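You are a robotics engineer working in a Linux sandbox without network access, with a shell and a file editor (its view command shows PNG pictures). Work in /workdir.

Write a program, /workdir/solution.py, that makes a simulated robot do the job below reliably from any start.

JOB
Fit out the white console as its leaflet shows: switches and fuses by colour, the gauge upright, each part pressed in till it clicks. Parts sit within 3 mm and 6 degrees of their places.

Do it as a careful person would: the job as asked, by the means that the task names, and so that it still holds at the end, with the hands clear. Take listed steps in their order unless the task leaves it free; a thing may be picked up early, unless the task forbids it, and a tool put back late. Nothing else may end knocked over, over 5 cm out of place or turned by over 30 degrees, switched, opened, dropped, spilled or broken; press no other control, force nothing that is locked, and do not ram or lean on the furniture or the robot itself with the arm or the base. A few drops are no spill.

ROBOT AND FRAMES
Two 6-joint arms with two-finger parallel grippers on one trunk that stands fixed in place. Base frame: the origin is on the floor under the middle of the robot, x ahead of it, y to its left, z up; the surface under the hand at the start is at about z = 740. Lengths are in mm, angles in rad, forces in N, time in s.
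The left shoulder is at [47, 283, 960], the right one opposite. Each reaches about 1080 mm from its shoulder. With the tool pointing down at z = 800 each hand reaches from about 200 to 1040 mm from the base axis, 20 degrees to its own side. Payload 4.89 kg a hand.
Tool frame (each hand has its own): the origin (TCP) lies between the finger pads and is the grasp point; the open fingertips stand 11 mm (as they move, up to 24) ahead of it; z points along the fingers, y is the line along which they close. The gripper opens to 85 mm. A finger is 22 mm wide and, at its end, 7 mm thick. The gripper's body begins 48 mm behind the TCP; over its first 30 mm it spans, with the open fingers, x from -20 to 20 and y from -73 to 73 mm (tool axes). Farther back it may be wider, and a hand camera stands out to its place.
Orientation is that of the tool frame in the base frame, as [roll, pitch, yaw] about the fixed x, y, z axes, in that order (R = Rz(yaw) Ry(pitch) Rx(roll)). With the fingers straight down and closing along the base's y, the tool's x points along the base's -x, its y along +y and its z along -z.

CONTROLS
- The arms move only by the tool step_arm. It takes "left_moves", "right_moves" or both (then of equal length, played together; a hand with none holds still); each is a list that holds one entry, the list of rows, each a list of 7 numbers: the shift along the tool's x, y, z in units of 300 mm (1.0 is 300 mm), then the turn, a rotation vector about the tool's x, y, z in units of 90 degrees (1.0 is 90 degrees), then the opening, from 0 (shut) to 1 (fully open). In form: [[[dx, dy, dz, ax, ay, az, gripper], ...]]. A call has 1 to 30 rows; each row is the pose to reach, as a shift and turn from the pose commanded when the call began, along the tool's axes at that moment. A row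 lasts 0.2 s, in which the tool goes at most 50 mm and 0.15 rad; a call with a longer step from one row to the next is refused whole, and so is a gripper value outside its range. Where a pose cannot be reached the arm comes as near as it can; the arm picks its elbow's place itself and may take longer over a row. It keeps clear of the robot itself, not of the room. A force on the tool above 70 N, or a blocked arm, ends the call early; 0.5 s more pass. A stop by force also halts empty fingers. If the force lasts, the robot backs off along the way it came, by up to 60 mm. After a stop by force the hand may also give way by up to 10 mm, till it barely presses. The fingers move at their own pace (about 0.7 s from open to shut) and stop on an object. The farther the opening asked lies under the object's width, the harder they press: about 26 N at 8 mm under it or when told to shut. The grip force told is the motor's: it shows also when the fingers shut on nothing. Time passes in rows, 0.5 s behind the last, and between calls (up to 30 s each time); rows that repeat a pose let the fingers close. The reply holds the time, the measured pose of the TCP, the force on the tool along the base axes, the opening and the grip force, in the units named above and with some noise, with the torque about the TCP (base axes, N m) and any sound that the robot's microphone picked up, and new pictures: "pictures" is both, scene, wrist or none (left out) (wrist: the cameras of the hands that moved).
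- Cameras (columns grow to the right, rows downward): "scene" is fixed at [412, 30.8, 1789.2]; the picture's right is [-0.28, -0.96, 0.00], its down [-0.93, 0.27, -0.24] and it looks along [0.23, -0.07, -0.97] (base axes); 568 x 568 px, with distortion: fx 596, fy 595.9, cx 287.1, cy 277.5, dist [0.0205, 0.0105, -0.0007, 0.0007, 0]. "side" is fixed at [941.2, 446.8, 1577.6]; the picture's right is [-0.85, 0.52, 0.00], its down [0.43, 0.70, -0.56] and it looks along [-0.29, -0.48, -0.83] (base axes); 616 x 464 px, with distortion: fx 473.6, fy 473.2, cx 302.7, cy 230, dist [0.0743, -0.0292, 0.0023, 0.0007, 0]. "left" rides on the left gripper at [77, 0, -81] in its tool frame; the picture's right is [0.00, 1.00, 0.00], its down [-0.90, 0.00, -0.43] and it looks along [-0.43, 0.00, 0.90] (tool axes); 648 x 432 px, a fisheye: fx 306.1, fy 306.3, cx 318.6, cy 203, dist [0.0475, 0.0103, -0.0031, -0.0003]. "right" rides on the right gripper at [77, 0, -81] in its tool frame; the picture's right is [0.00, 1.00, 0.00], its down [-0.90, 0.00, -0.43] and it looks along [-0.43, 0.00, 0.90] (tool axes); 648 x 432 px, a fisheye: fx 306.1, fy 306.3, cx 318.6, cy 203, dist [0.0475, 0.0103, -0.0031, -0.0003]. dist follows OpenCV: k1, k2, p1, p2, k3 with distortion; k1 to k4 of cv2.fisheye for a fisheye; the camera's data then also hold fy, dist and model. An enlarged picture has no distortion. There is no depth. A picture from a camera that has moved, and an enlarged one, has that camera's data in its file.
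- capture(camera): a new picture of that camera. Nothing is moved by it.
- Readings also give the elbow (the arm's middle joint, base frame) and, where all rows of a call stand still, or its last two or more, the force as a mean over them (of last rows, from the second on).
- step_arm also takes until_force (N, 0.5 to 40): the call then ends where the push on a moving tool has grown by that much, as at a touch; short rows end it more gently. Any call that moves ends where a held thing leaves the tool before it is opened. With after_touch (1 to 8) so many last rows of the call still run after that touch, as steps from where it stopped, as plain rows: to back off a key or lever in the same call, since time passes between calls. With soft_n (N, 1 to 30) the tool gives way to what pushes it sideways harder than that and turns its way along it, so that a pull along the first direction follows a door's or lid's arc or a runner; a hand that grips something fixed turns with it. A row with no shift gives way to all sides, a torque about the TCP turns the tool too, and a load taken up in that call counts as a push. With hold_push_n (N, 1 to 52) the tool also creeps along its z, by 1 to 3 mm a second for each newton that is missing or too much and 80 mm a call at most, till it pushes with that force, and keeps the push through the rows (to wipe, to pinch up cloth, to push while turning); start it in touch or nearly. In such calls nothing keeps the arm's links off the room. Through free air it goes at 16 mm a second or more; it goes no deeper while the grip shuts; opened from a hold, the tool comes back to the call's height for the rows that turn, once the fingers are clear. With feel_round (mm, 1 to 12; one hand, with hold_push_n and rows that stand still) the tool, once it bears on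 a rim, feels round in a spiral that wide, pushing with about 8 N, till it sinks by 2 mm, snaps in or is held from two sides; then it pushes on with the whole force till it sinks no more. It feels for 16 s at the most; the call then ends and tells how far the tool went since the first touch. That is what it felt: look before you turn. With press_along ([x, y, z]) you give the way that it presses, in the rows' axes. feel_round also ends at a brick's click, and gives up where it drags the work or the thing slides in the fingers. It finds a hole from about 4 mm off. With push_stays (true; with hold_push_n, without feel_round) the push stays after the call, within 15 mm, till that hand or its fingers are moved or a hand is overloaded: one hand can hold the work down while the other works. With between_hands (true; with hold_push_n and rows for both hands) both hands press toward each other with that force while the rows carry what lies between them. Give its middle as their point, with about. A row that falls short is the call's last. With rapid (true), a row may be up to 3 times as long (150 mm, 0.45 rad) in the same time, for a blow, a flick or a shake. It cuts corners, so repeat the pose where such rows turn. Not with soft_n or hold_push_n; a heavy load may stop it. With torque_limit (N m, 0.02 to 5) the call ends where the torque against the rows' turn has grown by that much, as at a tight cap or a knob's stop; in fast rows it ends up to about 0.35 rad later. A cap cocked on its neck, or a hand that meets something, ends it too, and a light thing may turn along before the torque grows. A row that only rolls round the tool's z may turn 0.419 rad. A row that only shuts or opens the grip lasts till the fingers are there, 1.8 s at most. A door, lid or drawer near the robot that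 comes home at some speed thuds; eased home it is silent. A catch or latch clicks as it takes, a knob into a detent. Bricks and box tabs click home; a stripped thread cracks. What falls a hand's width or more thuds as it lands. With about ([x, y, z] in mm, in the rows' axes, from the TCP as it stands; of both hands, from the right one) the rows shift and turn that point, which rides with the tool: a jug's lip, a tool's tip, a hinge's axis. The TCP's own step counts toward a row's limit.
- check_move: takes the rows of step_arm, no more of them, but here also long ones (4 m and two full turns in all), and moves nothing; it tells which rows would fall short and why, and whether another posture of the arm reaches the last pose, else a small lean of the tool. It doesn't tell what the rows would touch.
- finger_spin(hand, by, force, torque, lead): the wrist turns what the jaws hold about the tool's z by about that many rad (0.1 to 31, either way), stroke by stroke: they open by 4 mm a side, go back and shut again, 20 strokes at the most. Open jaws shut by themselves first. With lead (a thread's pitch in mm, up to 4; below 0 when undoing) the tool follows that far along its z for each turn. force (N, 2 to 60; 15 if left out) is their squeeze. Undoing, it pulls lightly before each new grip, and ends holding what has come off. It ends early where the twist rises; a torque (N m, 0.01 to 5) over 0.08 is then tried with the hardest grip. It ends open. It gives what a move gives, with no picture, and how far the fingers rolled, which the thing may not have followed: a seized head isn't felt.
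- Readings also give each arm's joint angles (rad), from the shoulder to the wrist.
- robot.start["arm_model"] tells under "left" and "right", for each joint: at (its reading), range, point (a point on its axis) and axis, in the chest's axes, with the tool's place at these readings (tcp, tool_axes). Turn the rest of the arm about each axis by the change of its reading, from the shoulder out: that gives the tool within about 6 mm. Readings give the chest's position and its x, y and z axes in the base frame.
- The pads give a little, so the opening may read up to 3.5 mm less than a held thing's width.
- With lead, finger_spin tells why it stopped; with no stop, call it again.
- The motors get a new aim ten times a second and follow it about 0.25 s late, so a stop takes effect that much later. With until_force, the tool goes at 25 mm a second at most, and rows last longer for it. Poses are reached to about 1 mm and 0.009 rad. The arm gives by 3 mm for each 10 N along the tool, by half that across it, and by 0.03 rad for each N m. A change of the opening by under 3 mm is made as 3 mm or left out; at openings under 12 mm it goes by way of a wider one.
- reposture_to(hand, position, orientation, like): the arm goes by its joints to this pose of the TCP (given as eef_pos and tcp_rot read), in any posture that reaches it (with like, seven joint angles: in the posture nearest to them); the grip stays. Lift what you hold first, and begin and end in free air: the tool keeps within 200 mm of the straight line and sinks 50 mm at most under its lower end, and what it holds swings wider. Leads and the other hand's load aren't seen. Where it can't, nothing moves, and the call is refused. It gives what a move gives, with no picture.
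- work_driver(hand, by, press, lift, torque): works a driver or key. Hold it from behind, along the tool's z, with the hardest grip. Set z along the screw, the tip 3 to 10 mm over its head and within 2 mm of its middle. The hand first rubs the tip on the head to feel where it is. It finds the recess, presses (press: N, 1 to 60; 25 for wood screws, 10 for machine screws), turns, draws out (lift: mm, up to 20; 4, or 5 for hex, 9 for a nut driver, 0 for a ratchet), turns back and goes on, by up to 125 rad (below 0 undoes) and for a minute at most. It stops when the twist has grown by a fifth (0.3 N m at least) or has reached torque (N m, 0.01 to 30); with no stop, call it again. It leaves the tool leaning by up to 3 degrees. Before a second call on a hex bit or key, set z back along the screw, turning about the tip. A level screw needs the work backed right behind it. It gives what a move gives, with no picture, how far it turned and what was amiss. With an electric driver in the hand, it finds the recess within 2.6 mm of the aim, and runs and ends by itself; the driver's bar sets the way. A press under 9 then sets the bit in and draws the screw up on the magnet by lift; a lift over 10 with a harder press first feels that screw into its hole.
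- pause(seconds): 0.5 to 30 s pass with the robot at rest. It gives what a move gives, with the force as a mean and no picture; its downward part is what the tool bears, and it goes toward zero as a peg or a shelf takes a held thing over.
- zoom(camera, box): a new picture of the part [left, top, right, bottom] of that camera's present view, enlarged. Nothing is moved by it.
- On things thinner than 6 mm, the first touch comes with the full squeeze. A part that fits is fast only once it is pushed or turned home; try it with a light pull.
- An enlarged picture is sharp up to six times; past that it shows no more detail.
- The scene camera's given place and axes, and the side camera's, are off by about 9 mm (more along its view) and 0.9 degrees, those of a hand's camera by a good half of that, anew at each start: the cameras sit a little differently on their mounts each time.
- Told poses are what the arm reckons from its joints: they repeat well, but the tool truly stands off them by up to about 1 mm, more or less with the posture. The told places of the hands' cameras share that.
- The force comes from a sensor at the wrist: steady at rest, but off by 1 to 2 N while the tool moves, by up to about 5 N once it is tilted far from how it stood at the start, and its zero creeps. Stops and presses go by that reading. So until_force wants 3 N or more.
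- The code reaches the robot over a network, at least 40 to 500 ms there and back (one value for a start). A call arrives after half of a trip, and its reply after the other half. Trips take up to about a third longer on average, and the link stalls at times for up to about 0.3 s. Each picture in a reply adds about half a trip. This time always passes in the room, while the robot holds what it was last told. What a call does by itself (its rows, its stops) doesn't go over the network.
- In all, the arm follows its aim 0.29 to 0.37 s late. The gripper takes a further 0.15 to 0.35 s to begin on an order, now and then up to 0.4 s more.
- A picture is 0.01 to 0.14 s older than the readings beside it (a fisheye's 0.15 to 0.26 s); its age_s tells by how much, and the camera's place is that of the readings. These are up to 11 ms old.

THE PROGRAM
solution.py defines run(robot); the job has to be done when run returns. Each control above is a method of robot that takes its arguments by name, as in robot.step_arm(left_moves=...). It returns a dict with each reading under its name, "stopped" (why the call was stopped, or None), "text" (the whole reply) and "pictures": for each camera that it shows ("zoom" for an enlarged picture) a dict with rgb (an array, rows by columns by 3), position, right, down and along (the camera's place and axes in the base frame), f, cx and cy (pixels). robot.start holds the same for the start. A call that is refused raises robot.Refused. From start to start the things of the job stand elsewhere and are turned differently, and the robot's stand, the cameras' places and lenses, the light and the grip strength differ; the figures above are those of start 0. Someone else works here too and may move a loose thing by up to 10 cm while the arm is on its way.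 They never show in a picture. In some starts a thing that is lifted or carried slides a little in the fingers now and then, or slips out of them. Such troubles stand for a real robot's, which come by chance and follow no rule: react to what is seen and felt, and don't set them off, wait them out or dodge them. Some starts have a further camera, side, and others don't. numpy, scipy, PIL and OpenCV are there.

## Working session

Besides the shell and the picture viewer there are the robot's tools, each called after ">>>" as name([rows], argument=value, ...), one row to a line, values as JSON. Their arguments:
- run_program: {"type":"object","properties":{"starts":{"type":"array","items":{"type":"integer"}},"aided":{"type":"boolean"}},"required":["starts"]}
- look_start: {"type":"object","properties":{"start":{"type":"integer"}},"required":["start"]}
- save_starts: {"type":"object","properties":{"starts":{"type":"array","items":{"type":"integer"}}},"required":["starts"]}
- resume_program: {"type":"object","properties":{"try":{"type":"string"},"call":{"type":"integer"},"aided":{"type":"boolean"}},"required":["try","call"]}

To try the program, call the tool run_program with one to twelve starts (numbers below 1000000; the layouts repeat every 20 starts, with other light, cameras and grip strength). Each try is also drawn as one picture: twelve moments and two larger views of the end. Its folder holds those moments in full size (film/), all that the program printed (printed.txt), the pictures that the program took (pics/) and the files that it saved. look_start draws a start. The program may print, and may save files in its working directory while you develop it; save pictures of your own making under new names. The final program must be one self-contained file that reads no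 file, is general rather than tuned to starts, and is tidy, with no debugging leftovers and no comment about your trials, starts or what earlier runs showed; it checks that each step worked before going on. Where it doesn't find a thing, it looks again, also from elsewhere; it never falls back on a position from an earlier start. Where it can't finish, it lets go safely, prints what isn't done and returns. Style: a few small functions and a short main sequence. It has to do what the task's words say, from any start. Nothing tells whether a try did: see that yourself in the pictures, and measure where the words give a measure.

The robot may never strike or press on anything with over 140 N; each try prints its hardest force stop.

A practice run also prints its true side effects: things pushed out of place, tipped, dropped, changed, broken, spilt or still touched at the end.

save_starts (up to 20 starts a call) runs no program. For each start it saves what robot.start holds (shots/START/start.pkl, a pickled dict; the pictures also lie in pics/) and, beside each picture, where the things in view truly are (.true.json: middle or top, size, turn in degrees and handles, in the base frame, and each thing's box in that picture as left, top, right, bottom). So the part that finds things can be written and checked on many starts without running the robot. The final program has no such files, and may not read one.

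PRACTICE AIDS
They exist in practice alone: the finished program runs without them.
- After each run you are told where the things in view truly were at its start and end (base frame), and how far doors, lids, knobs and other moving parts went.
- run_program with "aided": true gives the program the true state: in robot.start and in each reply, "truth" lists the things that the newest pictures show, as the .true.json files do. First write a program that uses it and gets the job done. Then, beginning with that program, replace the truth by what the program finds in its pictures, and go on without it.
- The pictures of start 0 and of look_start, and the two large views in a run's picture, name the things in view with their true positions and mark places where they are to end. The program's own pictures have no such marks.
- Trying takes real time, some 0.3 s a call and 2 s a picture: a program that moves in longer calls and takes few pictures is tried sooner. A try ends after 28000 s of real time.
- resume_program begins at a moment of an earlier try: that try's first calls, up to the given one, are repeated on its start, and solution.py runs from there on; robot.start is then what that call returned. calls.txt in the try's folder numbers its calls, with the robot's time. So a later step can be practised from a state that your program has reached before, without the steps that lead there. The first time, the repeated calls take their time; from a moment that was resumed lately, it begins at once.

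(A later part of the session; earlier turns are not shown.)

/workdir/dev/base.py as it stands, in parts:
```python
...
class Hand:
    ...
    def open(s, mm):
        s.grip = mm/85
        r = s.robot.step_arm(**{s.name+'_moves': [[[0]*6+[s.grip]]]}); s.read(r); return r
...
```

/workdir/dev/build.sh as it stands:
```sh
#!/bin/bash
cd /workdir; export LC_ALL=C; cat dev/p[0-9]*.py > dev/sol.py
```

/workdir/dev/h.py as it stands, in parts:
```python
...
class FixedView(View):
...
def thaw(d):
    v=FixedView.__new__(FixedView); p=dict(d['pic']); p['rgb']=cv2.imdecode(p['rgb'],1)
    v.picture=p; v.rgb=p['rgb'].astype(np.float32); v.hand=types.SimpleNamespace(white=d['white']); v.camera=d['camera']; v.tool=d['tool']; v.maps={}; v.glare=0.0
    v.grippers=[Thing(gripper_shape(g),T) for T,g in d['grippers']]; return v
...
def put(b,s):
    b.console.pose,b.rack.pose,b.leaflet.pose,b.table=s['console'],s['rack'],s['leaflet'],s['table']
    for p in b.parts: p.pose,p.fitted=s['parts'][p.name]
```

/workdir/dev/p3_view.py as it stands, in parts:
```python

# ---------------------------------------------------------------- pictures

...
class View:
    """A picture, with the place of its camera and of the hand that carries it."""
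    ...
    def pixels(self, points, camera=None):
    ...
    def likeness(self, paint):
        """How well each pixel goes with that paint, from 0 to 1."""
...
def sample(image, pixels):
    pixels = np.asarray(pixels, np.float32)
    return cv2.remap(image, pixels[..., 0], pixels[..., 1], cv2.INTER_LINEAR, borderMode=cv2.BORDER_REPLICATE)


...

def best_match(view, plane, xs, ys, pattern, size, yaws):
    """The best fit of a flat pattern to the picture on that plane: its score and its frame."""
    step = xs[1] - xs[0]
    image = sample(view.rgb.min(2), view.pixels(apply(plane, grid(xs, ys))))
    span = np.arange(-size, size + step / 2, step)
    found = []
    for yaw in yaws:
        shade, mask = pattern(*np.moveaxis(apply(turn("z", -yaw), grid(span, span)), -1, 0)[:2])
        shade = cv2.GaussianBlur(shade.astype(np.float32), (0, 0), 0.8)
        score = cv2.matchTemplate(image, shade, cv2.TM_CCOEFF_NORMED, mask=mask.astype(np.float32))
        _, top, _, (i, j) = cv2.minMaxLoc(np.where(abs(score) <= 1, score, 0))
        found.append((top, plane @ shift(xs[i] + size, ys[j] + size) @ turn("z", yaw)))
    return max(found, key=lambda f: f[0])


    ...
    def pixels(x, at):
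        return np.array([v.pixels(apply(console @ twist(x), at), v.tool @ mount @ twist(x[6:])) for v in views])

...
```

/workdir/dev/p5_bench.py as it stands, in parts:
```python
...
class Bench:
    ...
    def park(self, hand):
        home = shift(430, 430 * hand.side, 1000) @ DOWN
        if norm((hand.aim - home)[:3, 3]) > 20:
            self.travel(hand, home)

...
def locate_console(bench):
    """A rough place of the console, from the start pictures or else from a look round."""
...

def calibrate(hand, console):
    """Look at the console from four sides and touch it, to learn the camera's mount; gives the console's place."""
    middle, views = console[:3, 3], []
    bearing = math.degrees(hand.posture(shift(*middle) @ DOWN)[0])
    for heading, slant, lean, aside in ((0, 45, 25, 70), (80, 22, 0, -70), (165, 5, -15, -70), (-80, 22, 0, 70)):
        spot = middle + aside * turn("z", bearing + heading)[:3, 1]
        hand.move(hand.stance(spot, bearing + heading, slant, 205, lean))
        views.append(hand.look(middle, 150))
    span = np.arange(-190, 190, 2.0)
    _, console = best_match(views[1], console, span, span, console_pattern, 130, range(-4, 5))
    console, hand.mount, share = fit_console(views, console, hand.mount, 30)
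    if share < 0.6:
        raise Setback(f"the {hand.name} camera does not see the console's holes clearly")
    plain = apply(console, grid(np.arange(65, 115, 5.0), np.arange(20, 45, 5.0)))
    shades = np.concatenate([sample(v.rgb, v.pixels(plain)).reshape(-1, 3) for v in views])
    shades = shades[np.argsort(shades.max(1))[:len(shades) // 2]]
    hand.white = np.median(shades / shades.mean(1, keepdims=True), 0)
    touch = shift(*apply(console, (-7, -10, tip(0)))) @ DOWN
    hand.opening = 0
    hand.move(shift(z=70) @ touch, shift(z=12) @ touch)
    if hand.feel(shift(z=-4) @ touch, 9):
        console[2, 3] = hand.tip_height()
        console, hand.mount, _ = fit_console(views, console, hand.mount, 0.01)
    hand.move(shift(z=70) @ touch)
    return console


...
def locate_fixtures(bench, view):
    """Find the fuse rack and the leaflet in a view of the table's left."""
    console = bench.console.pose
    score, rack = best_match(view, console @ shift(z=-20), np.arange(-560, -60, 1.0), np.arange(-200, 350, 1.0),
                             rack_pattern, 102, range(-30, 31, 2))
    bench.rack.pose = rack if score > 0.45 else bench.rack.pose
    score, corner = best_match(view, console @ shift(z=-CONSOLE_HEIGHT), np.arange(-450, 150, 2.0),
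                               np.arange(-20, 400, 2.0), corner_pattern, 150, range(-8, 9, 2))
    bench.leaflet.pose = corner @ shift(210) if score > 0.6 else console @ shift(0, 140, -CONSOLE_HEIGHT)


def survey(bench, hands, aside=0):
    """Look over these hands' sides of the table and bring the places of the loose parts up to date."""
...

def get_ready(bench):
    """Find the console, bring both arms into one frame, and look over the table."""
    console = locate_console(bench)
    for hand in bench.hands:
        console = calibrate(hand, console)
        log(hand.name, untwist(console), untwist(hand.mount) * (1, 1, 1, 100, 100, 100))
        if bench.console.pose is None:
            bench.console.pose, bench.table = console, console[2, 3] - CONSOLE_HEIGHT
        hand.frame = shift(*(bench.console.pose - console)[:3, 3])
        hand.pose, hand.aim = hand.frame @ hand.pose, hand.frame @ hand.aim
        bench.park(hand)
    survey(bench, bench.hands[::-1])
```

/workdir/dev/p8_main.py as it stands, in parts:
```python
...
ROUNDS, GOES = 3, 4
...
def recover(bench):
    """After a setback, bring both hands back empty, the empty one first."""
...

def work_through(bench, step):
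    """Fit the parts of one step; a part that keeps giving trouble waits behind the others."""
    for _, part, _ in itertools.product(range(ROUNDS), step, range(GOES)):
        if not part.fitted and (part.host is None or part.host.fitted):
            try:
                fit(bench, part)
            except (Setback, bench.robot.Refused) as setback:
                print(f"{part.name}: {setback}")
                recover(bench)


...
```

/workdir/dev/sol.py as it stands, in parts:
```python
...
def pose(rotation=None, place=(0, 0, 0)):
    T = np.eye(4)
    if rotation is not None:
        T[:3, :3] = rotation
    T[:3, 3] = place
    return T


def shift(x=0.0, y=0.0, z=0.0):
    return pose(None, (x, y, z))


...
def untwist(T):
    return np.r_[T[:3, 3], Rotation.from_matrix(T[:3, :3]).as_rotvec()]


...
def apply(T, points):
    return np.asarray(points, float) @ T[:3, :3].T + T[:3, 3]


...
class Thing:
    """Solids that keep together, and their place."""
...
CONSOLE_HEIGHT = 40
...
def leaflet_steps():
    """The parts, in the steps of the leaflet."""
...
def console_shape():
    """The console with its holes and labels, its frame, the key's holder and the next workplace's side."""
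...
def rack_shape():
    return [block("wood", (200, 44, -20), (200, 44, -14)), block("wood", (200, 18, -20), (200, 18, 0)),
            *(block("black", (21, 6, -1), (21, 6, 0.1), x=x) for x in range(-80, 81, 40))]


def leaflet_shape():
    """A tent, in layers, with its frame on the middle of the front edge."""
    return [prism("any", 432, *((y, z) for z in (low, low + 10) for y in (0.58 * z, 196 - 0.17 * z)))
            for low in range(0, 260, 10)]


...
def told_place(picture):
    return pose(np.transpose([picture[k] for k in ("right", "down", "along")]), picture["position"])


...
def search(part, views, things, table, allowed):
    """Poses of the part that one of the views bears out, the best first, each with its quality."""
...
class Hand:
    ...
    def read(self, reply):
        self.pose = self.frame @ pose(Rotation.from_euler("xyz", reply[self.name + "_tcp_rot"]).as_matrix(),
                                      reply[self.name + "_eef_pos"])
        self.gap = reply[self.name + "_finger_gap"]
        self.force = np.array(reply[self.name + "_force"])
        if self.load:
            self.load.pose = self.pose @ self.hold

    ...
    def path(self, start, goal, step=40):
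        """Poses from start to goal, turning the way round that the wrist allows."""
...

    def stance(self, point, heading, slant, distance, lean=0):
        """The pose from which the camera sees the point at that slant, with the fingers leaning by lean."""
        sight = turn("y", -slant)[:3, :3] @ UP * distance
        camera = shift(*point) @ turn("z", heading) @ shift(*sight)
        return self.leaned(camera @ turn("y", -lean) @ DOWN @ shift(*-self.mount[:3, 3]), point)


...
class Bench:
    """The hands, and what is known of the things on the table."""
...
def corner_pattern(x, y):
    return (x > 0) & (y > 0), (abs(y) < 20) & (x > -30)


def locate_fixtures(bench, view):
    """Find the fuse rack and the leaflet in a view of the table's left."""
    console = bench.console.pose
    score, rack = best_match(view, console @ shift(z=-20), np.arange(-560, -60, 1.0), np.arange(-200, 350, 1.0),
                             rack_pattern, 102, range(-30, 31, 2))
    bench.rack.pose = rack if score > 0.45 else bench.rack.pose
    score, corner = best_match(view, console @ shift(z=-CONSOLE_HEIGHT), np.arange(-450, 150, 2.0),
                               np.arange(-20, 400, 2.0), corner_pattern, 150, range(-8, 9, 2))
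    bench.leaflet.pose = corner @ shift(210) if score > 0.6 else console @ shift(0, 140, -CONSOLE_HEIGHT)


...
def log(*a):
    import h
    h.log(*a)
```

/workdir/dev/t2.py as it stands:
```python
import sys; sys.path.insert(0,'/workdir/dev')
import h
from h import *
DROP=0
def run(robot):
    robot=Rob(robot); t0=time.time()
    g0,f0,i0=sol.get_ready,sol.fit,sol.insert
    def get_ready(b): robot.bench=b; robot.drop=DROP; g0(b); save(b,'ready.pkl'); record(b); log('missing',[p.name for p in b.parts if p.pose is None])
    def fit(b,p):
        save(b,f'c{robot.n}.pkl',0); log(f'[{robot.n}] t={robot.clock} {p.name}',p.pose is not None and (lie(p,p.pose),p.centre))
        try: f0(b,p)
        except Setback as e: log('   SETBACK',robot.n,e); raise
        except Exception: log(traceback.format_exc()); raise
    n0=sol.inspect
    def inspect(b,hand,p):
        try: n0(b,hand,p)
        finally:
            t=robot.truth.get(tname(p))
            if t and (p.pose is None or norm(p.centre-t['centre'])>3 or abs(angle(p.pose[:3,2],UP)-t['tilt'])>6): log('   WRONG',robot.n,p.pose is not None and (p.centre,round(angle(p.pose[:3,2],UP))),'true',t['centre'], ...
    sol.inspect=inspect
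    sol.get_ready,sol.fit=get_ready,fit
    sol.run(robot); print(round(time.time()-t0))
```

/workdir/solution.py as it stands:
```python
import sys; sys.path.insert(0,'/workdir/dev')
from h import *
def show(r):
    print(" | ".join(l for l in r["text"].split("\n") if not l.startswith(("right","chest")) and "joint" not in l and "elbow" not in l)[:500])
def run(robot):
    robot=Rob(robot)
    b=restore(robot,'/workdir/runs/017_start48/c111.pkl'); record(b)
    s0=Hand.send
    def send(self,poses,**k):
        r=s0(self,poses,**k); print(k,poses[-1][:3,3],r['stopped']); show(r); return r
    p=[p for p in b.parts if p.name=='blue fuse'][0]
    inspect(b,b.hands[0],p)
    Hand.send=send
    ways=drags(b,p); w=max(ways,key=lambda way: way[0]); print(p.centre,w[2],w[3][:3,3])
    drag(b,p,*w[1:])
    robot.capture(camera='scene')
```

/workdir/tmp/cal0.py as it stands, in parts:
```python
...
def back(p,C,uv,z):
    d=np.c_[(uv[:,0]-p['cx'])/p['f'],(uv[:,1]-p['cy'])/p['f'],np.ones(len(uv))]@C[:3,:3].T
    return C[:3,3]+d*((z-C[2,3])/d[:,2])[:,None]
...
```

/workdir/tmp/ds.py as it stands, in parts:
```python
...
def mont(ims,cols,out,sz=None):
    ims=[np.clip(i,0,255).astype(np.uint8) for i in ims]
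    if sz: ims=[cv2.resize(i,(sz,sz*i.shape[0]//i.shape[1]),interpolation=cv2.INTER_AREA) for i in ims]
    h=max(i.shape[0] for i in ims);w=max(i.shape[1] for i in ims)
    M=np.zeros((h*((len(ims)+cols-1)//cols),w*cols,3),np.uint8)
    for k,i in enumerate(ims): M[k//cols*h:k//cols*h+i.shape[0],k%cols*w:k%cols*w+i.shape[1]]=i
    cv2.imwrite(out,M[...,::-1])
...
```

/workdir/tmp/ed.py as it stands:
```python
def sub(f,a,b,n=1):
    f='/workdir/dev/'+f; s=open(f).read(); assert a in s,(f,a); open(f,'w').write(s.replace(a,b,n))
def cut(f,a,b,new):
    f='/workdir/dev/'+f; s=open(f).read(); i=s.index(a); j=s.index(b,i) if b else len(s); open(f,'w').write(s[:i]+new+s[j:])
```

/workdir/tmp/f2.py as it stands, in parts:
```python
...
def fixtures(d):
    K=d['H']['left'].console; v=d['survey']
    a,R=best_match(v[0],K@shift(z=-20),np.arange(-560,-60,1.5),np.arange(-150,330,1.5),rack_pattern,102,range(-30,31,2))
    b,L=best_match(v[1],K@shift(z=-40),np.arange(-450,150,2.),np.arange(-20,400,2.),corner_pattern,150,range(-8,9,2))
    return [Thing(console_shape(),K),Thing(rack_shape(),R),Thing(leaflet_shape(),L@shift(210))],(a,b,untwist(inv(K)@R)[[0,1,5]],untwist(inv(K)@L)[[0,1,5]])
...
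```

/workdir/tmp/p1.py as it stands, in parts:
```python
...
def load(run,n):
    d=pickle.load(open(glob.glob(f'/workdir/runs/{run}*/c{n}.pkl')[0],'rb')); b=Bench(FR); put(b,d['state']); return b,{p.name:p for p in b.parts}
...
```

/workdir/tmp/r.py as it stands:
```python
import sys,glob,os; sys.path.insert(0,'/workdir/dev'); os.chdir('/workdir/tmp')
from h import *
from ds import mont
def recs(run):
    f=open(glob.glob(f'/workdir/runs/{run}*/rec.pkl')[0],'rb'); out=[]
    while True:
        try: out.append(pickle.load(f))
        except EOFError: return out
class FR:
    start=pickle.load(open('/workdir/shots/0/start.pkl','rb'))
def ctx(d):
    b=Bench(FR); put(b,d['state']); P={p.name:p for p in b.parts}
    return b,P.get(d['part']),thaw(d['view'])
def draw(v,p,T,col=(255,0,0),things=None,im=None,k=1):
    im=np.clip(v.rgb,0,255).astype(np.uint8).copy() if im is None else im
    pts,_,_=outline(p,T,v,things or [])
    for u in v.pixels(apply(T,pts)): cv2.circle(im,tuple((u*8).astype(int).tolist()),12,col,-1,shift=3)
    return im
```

```bash
cd /workdir && grep -n "^[0-9]" tmp/o1.txt tmp/o2.txt | cut -c1-140; cat > tmp/a5.py <<'E'
exec(open('tmp/f2.py').read().split("if __name__=='__main__':")[0])
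ims=[]
for s in (21,26,38):
    d=load(s);F,info=fixtures(d); P=sum(leaflet_steps(),[]); p=P[3]; table=F[0].pose[2,3]-40; K=F[0].pose
    c=np.array(d['T']['yellow fuse']['centre'])
    for v in d['survey']:
      for q,T in search(p,[v],F,table,lambda x:True):
        if q>.5 and norm(apply(T,p.middle)-c)>20:
            print(s,q,apply(inv(K)@T,p.middle)); im=np.clip(v.rgb,0,255).astype(np.uint8); u=v.pixels(apply(T,p.middle)).astype(int)
            for so in F[2].solids: cv2.polylines(im,[cv2.convexHull(v.pixels(apply(F[2].pose,so.points)).astype(np.int32))],True,(0,255,0),1)
            cv2.circle(im,tuple(u.tolist()),25,(255,0,0),1); r=120
            ims.append(np.pad(im,((r,r),(r,r),(0,0)))[u[1]:u[1]+2*r,u[0]:u[0]+2*r])
mont(ims[:10],5,'tmp/a5.png')
E
python tmp/a5.py
```

```text
tmp/o1.txt:1:21 (0.8592269420623779, 0.8779678344726562, array([-270.5,   82.5,    0. ]), array([-158.  ,  166.  ,    0.03])) 0.573421239852
tmp/o1.txt:5:23 (0.7030044794082642, 0.8934794664382935, array([-317.  ,   72.  ,   -0.07]), array([-194.,  204.,    0.])) 0.604529619216919
tmp/o1.txt:9:25 (0.8434454798698425, 0.8920295238494873, array([-270.5,   81. ,   -0. ]), array([-148.  ,  178.  ,   -0.03])) 0.755669116973
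tmp/o1.txt:12:26 (0.8396315574645996, 0.9141127467155457, array([-324.5 ,   49.5 ,   -0.03]), array([-220.,  196.,   -0.])) 0.61413264274597
tmp/o1.txt:13:27 (0.8448950052261353, 0.8663265109062195, array([-270.5,   84. ,    0. ]), array([-62.  , 200.  ,  -0.03])) 0.80000543594360
tmp/o1.txt:15:29 (0.7870619893074036, 0.9295395612716675, array([-272.,   81.,    0.]), array([-208.,  204.,    0.])) 0.6754205226898193
tmp/o2.txt:1:31 (0.8712415099143982, 0.9169548749923706, array([-273.5,   79.5,   -0. ]), array([-230.  ,  186.  ,    0.03])) 0.577821969985
tmp/o2.txt:3:32 (0.8588570952415466, 0.8983354568481445, array([-272. ,   82.5,   -0. ]), array([-226.,  184.,   -0.])) 0.5581960678100586
tmp/o2.txt:6:34 (0.6272975206375122, 0.9117795825004578, array([-282.5 ,   63.  ,    0.03]), array([-210.  ,  208.  ,   -0.07])) 0.597461223
tmp/o2.txt:12:35 (0.8223583102226257, 0.8788232803344727, array([-272. ,   79.5,   -0. ]), array([-208.,  204.,   -0.])) 1.0991871356964111
tmp/o2.txt:14:37 (0.7858535051345825, 0.8792571425437927, array([-293.  ,   91.5 ,   -0.07]), array([-170.,  176.,    0.])) 0.90854024887084
tmp/o2.txt:18:38 (0.7817174792289734, 0.8899051547050476, array([-272.,   81.,   -0.]), array([-64., 154.,  -0.])) 0.61763596534729
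21 0.7084914347350261 [-219.59  191.65  -30.5 ]
21 0.6253337958944073 [-222.88  197.22  -37.84]
21 0.7235553147444982 [-219.79  191.74  -30.5 ]
21 0.6854277364125844 [-223.36  197.09  -37.84]
21 0.5389739803112665 [-222.28  197.34  -30.5 ]
26 0.5774217008578432 [-344.23 -124.5   -37.78]
38 0.5945351546358214 [-121.66  180.2   -30.59]
38 0.53392209334739 [-120.72  186.75  -37.93]
38 0.5053464537107542 [-125.33  181.35  -30.59]
38 0.6660727240833739 [-156.38  182.45  -30.6 ]
38 0.5844600514817438 [-163.07  184.35  -30.61]
```

View /workdir/tmp/a5.png

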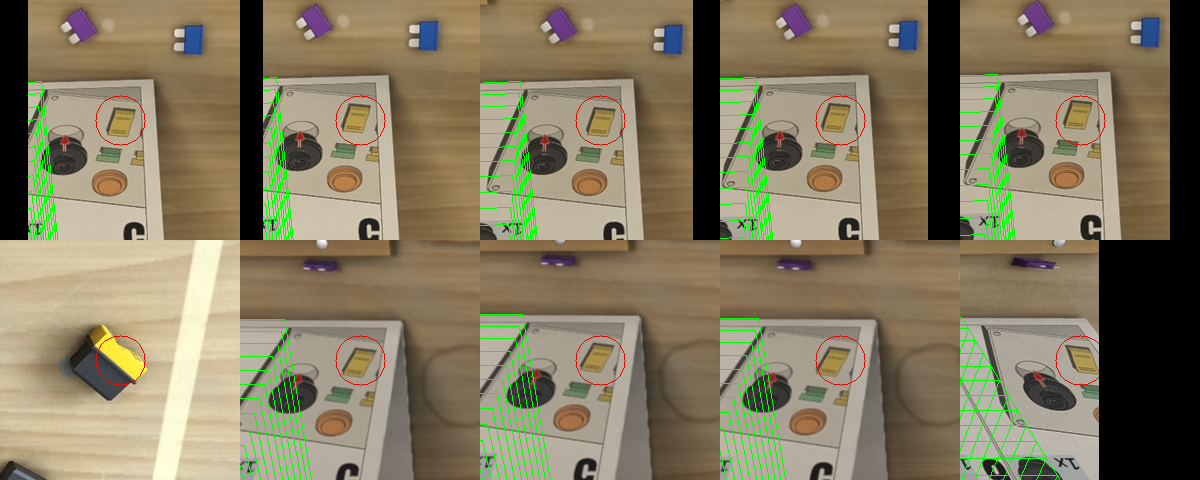

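```bash
cd /workdir/tmp && cat > a6.py <<'E'
from r import *
ims=[]
for f in sorted(glob.glob('/workdir/runs/01[237]_*/ready.pkl')):
    s=pickle.load(open(f,'rb'))['state']; st=int(f.split('start')[1].split('/')[0])
    S=pickle.load(open(f'/workdir/shots/{st%20}/start.pkl','rb')); v=View(S['pictures']['scene']); im=np.asarray(S['pictures']['scene']['rgb']).copy()
    L=Thing(leaflet_shape(),s['leaflet']); R=Thing(rack_shape(),s['rack'])
    for so,T in [(L.solids[0],L.pose),(L.solids[12],L.pose),(R.solids[0],R.pose),(console_shape()[0],s['console'])]: cv2.polylines(im,[cv2.convexHull(v.pixels(apply(T,so.points)).astype(np.int32))],True,(255,0,0),1)
    cv2.putText(im,str(st),(10,40),0,1.2,(0,0,255),2); ims.append(im[:420]); print(st,untwist(inv(s['console'])@s['leaflet'])[[0,1,5]],untwist(inv(s['console'])@s['rack'])[[0,1,5]])
mont(ims,4,'a6.png',400)
E
python a6.py
```

```text
21 [ 49.87 171.33   0.03] [-272.   81.   -0.]
35 [  2. 204.  -0.] [-272.   81.   -0.]
38 [146. 154.   0.] [-271.   80.    0.]
23 [ 16. 206.  -0.] [-316.     75.     -0.07]
31 [-20.13 193.33   0.03] [-272.   80.    0.]
32 [-16. 182.  -0.] [-272.   80.   -0.]
34 [ -0.51 193.35  -0.07] [-282.     62.      0.03]
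35 [  2. 204.  -0.] [-272.   81.   -0.]
38 [146. 154.   0.] [-271.   81.    0.]
42 [ 55.87 194.67  -0.03] [-271.   80.    0.]
44 [ 62. 182.  -0.] [-272.   81.   -0.]
45 [ 61.87 170.67  -0.03] [-271.   81.   -0.]
46 [ -8. 196.  -0.] [-323.     48.     -0.03]
47 [ 59.87 192.67  -0.03] [-272.   81.   -0.]
48 [ -4. 204.  -0.] [-272.   81.   -0.]
```

View /workdir/tmp/a6.png

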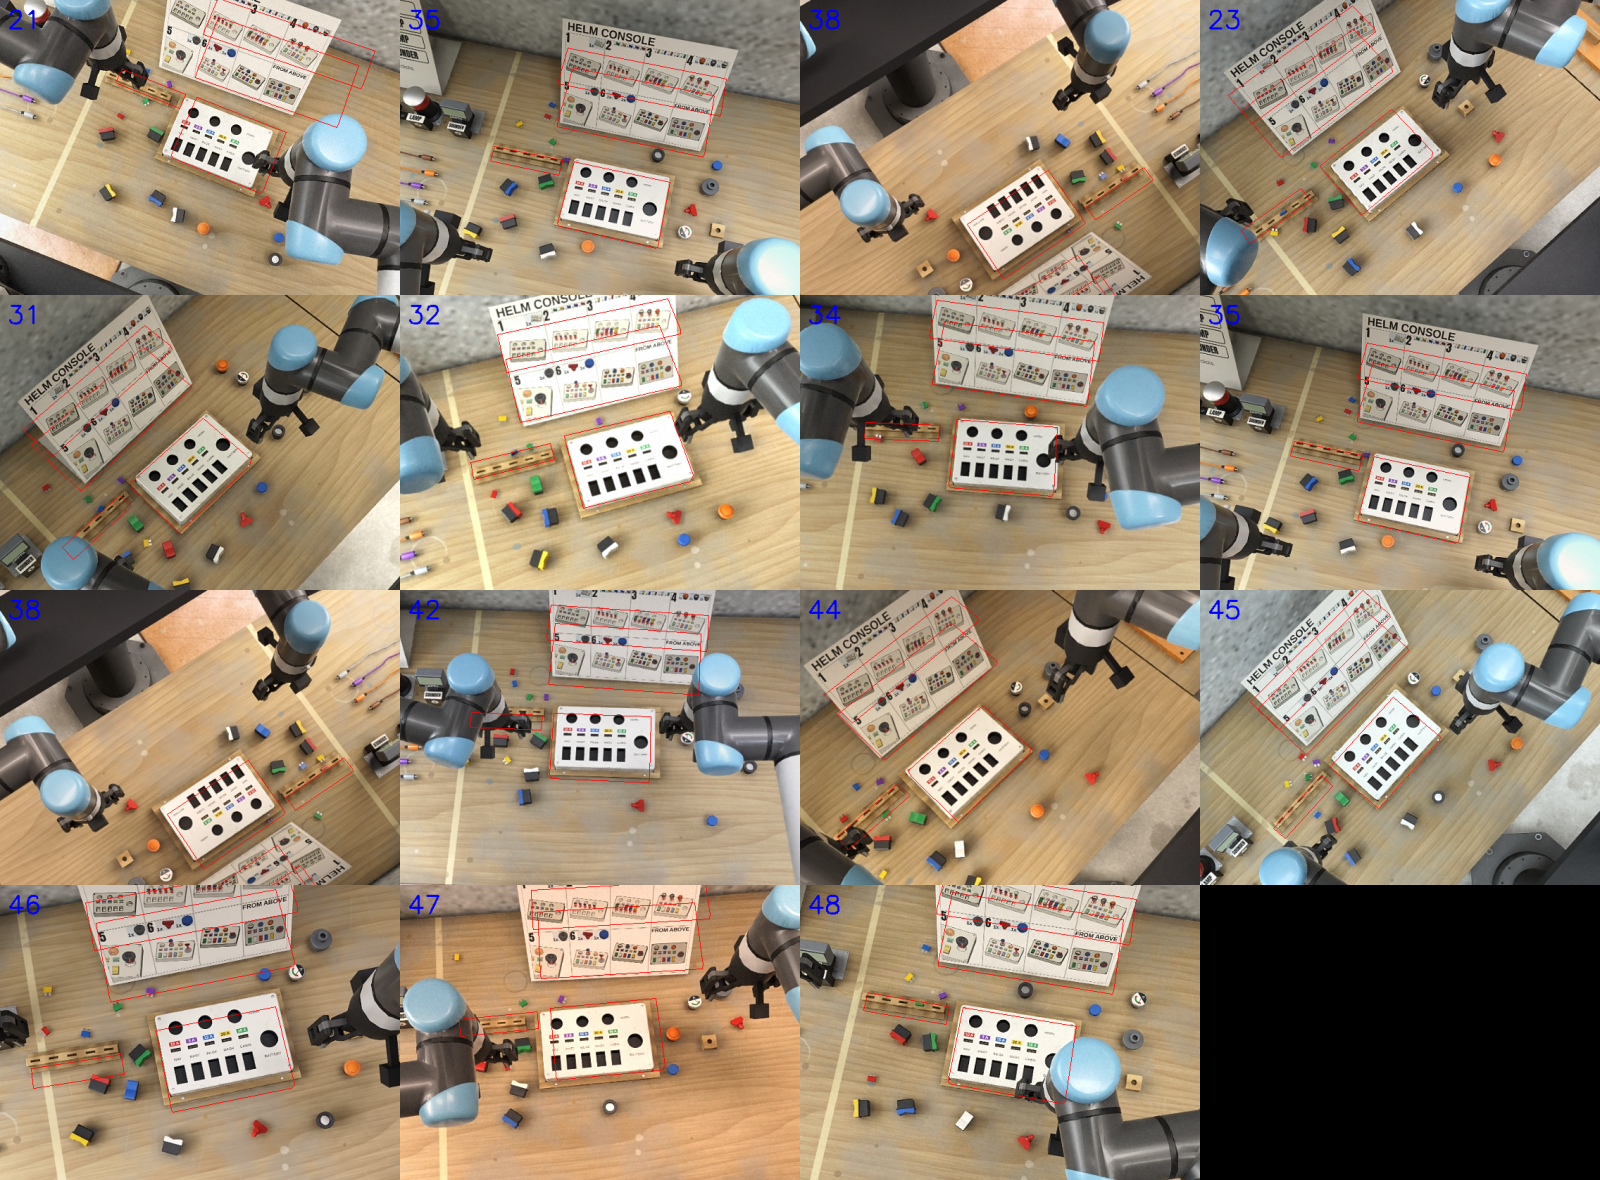

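```bash
cd /workdir/tmp && cat > e.py <<'E'
from ed import *
sub('p3_view.py','''def best_match(view, plane, xs, ys, pattern, size, yaws):''','''def best_match(view, plane, xs, ys, pattern, size, yaws, shades=None):''')
sub('p3_view.py','image = sample(view.rgb.min(2), view','image = sample(view.rgb.min(2) if shades is None else shades, view')
sub('p5_bench.py','(abs(y) < 20) & (x > -30)','(abs(y) < 24) & (x > -70)')
sub('p5_bench.py','corner_pattern, 150, range(-8, 9, 2))','corner_pattern, 150, range(-8, 9, 2), view.likeness("metal"))')
E
python e.py && ../dev/build.sh && cat > a7.py <<'E'
from r import *
import sol
ims=[]
for f in sorted(glob.glob('/workdir/runs/01[237]_*/ready.pkl')):
    s=pickle.load(open(f,'rb'))['state']; run=f.split('/')[-2]
    V=[thaw(pickle.load(open(f.replace('ready','rec'),'rb'))['view'])] if 0 else None
    import json
    pics=sorted(glob.glob(f.replace('ready.pkl','pics/*zoom*.png'))); print(run,len(pics),[os.path.basename(p) for p in pics[:3]]); break
print(open(pics[14].replace('.png','.json')).read())
E
python a7.py
```

```text
012_start21 120 ['008_zoom.png', '010_zoom.png', '013_zoom.png']
{"position": [685.4, 201.2, 1119.7], "right": [0.0007, 1.0, -0.0028], "down": [0.9025, 0.0006, 0.4308], "along": [0.4308, -0.0029, -0.9025], "f": 417.5, "cx": 286.7, "cy": 369.8, "age_s": 0.226}
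```

```bash
cd /workdir/tmp && cat > a7.py <<'E'
from r import *
import sol
ims=[]
for f in sorted(glob.glob('/workdir/runs/01[237]_*/rec.pkl')):
    run=f.split('/')[-2]
    R=[d for d in recs(run) if d['fn']=='survey' and d['hand']=='left']
    for d in R[2::5]:
        b,_,v=ctx(d); old=b.leaflet.pose; sc=[]
        m0=sol.best_match
        def m(*a,**k): r=m0(*a,**k); sc.append(round(r[0],2)); return r
        sol.best_match=m; locate_fixtures(b,v); sol.best_match=m0
        print(run,d['n'],sc,untwist(inv(b.console.pose)@b.leaflet.pose)[[0,1,5]],untwist(inv(b.console.pose)@old)[[0,1,5]])
        im=np.clip(v.rgb,0,255).astype(np.uint8)
        for so in b.leaflet.solids[:13:4]: cv2.polylines(im,[cv2.convexHull(v.pixels(apply(b.leaflet.pose,so.points)).astype(np.int32))],True,(255,0,0),2)
        ims.append(im)
mont(ims,5,'a7.png',300)
E
python a7.py; grep -n "def best_match" -A3 ../dev/p3_view.py | head -3; ls ../runs/012_start21/
```

```text
012_start38 136 [0.83, 0.98] [ 56. 158.   0.] [146. 154.   0.]
013_start23 190 [0.82, 0.99] [ 16. 206.  -0.] [ 16. 206.  -0.]
013_start35 305 [0.84, 0.99] [  2. 204.  -0.] [  2. 204.  -0.]
013_start35 320 [0.83, 0.98] [ -4. 204.  -0.] [  2. 204.  -0.]
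013_start35 371 [0.83, 0.99] [  2. 204.  -0.] [ -4. 204.  -0.]
017_start45 224 [0.84, 0.98] [ 57.87 170.67  -0.03] [ 61.87 170.67  -0.03]
017_start45 440 [0.83, 0.98] [ 57.87 168.67  -0.03] [ 61.87 170.67  -0.03]
017_start46 428 [0.84, 0.99] [-10. 196.  -0.] [ -8. 196.  -0.]
124:def best_match(view, plane, xs, ys, pattern, size, yaws, shades=None):
125-    """The best fit of a flat pattern to the picture on that plane: its score and its frame."""
126-    step = xs[1] - xs[0]
c109.pkl
c139.pkl
c173.pkl
c186.pkl
c217.pkl
c230.pkl
c260.pkl
c289.pkl
c319.pkl
c348.pkl
c378.pkl
c393.pkl
c409.pkl
c424.pkl
c440.pkl
c45.pkl
c468.pkl
c76.pkl
calls.txt
film
film.png
log.txt
pics
printed.txt
ready.pkl
rec.pkl
solution.py
```

```bash
cd /workdir/tmp && cat > a7.py <<'E'
from r import *
import sol,json
ims=[]
for f in sorted(glob.glob('/workdir/runs/01[1237]_*/ready.pkl')):
    run=f.split('/')[-2]; D=pickle.load(open(f,'rb')); b=Bench(FR); put(b,D['state'])
    pic=sorted(glob.glob(f.replace('ready.pkl','pics/*zoom*.png')))[14]
    P=json.load(open(pic.replace('.png','.json'))); P['rgb']=cv2.imread(pic)[...,::-1]
    v=FixedView(P); v.camera=told_place(P); v.hand=types.SimpleNamespace(white=D['hands'][0]['white'])
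    old=b.leaflet.pose; sc=[]
    m0=sol.best_match
    def m(*a,**k): r=m0(*a,**k); sc.append(round(r[0],2)); return r
    sol.best_match=m; locate_fixtures(b,v); sol.best_match=m0
    print(run,sc,untwist(inv(b.console.pose)@b.leaflet.pose)[[0,1,5]],untwist(inv(b.console.pose)@old)[[0,1,5]])
    im=np.clip(v.rgb,0,255).astype(np.uint8).copy()
    for so in b.leaflet.solids[:13:4]: cv2.polylines(im,[cv2.convexHull(v.pixels(apply(b.leaflet.pose,so.points)).astype(np.int32))],True,(255,0,0),2)
    ims.append(im)
mont(ims,6,'a7.png',260)
E
python a7.py
```

```text
011_start20 [0.82, 0.99] [  8. 200.   0.] [  4. 206.   0.]
012_start21 [0.86, 0.97] [-32.13 159.33   0.03] [ 49.87 171.33   0.03]
012_start35 [0.79, 0.97] [ -4. 206.  -0.] [  2. 204.  -0.]
012_start38 [0.79, 0.99] [ 54. 156.   0.] [146. 154.   0.]
013_start23 [0.77, 0.99] [ 16. 210.  -0.] [ 16. 206.  -0.]
013_start31 [0.83, 0.98] [-18.13 191.33   0.03] [-20.13 193.33   0.03]
013_start32 [0.77, 0.99] [-18. 186.  -0.] [-16. 182.  -0.]
013_start34 [0.56, 0.99] [ -4.51 187.35  -0.07] [ -0.51 193.35  -0.07]
013_start35 [0.79, 0.98] [ -2. 206.  -0.] [  2. 204.  -0.]
013_start38 [0.79, 0.99] [ 54. 156.   0.] [146. 154.   0.]
017_start42 [0.79, 0.99] [ 57.87 190.67  -0.03] [ 55.87 194.67  -0.03]
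017_start44 [0.81, 0.99] [ 58. 178.  -0.] [ 62. 182.  -0.]
017_start45 [0.82, 0.97] [ 57.87 174.67  -0.03] [ 61.87 170.67  -0.03]
017_start46 [0.75, 0.99] [-10. 196.  -0.] [ -8. 196.  -0.]
017_start47 [0.85, 0.99] [ 59.87 190.67  -0.03] [ 59.87 192.67  -0.03]
017_start48 [0.78, 0.98] [208. 150.  -0.] [ -4. 204.  -0.]
```

View /workdir/tmp/a7.png

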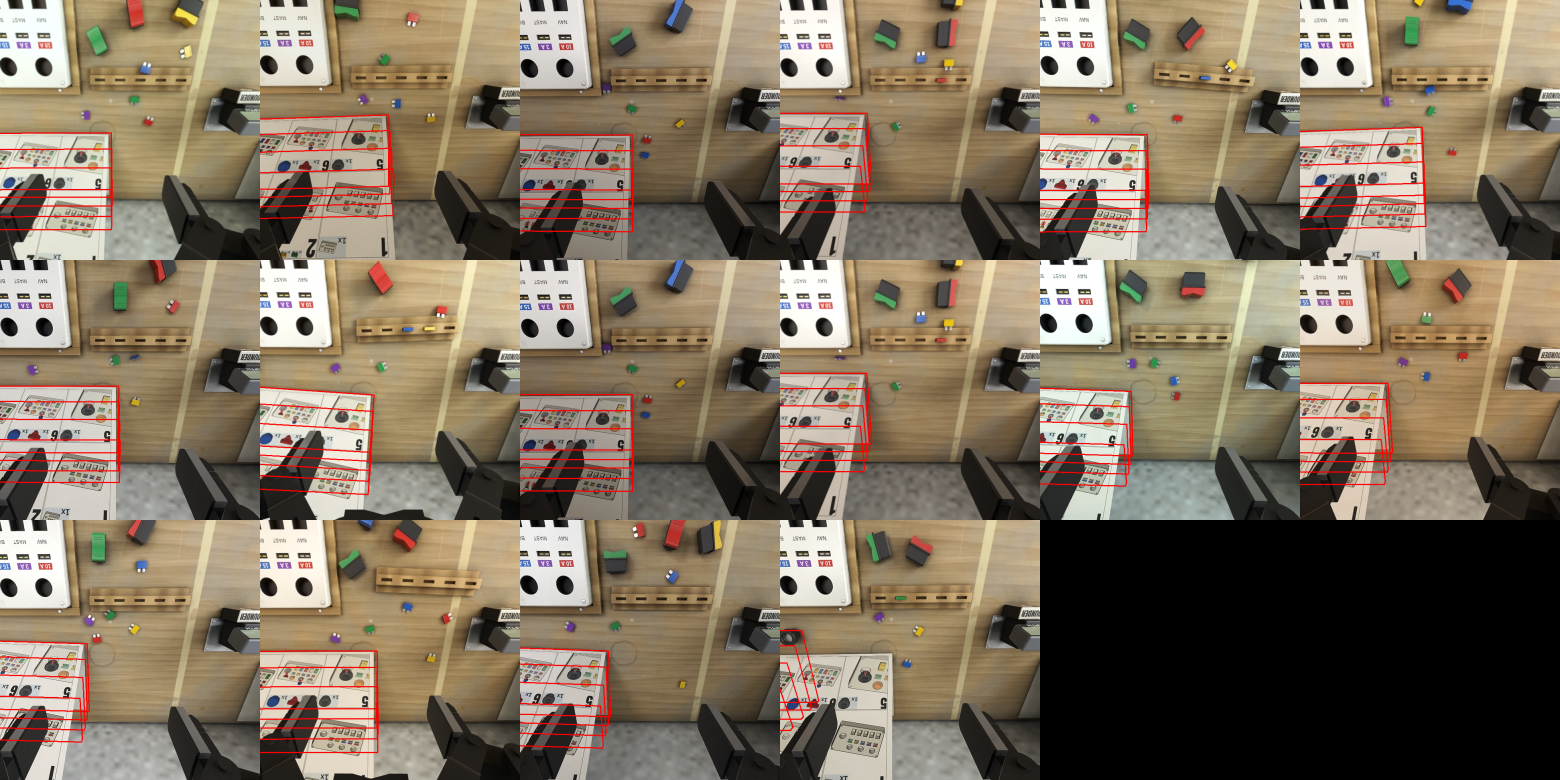

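```bash
cd /workdir/tmp && cat > e.py <<'E'
from ed import *
sub('p5_bench.py','np.arange(-450, 150, 2.0)','np.arange(-470, 60, 2.0)')
sub('p5_bench.py','def calibrate(hand, console):','def calibrate(hand, console, distance):')
sub('p5_bench.py','slant, 205, lean','slant, distance, lean')
cut('p5_bench.py','def get_ready(',None,'''def get_ready(bench, distance):
    """Find the console, bring both arms into one frame, and look over the table."""
    console = locate_console(bench)
    for hand in bench.hands:
        console = calibrate(hand, console, distance)
        log(hand.name, untwist(console), untwist(hand.mount) * (1, 1, 1, 100, 100, 100))
        if bench.console.pose is None:
            bench.console.pose, bench.table = console, console[2, 3] - CONSOLE_HEIGHT
        offset = shift(*(bench.console.pose - console)[:3, 3])
        hand.frame, hand.pose, hand.aim = offset @ hand.frame, offset @ hand.pose, offset @ hand.aim
        bench.park(hand)
    survey(bench, bench.hands[::-1])
''')
cut('p8_main.py','def work_through',None,'''def attempt(bench, name, action, subject):
    """Carry out an action and tell whether it worked; after a setback, say why and bring the hands back."""
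    try:
        action(bench, subject)
        return True
    except (Setback, bench.robot.Refused) as setback:
        print(f"{name}: {setback}")
        recover(bench)
        return False


def work_through(bench, step):
    """Fit the parts of one step; a part that keeps giving trouble waits behind the others."""
    for _, part, _ in itertools.product(range(ROUNDS), step, range(GOES)):
        if not part.fitted and (part.host is None or part.host.fitted):
            attempt(bench, part.name, fit, part)


def run(robot):
    bench = Bench(robot)
    if any(attempt(bench, "getting ready", get_ready, distance) for distance in (205, 235, 265)):
        for step in bench.steps:
            work_through(bench, step)
    recover(bench)
    missing = [part.name for part in bench.parts if not part.fitted]
    print("Not done: " + ", ".join(missing) if missing else "All parts are fitted.")
''')
sub('t2.py','def get_ready(b): robot.bench=b; robot.drop=DROP; g0(b);','def get_ready(b,d): robot.bench=b; robot.drop=DROP; g0(b,d);')
E
python e.py && ../dev/build.sh && python a7.py | tail -3 && cd .. && sed 's/^DROP=0$/DROP=0.05/' dev/t2.py > solution.py
```

```text
017_start46 [0.75, 0.99] [-10. 196.  -0.] [ -8. 196.  -0.]
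017_start47 [0.85, 0.99] [ 59.87 190.67  -0.03] [ 59.87 192.67  -0.03]
017_start48 [0.78, 0.97] [ -4.13 209.33   0.03] [ -4. 204.  -0.]
```

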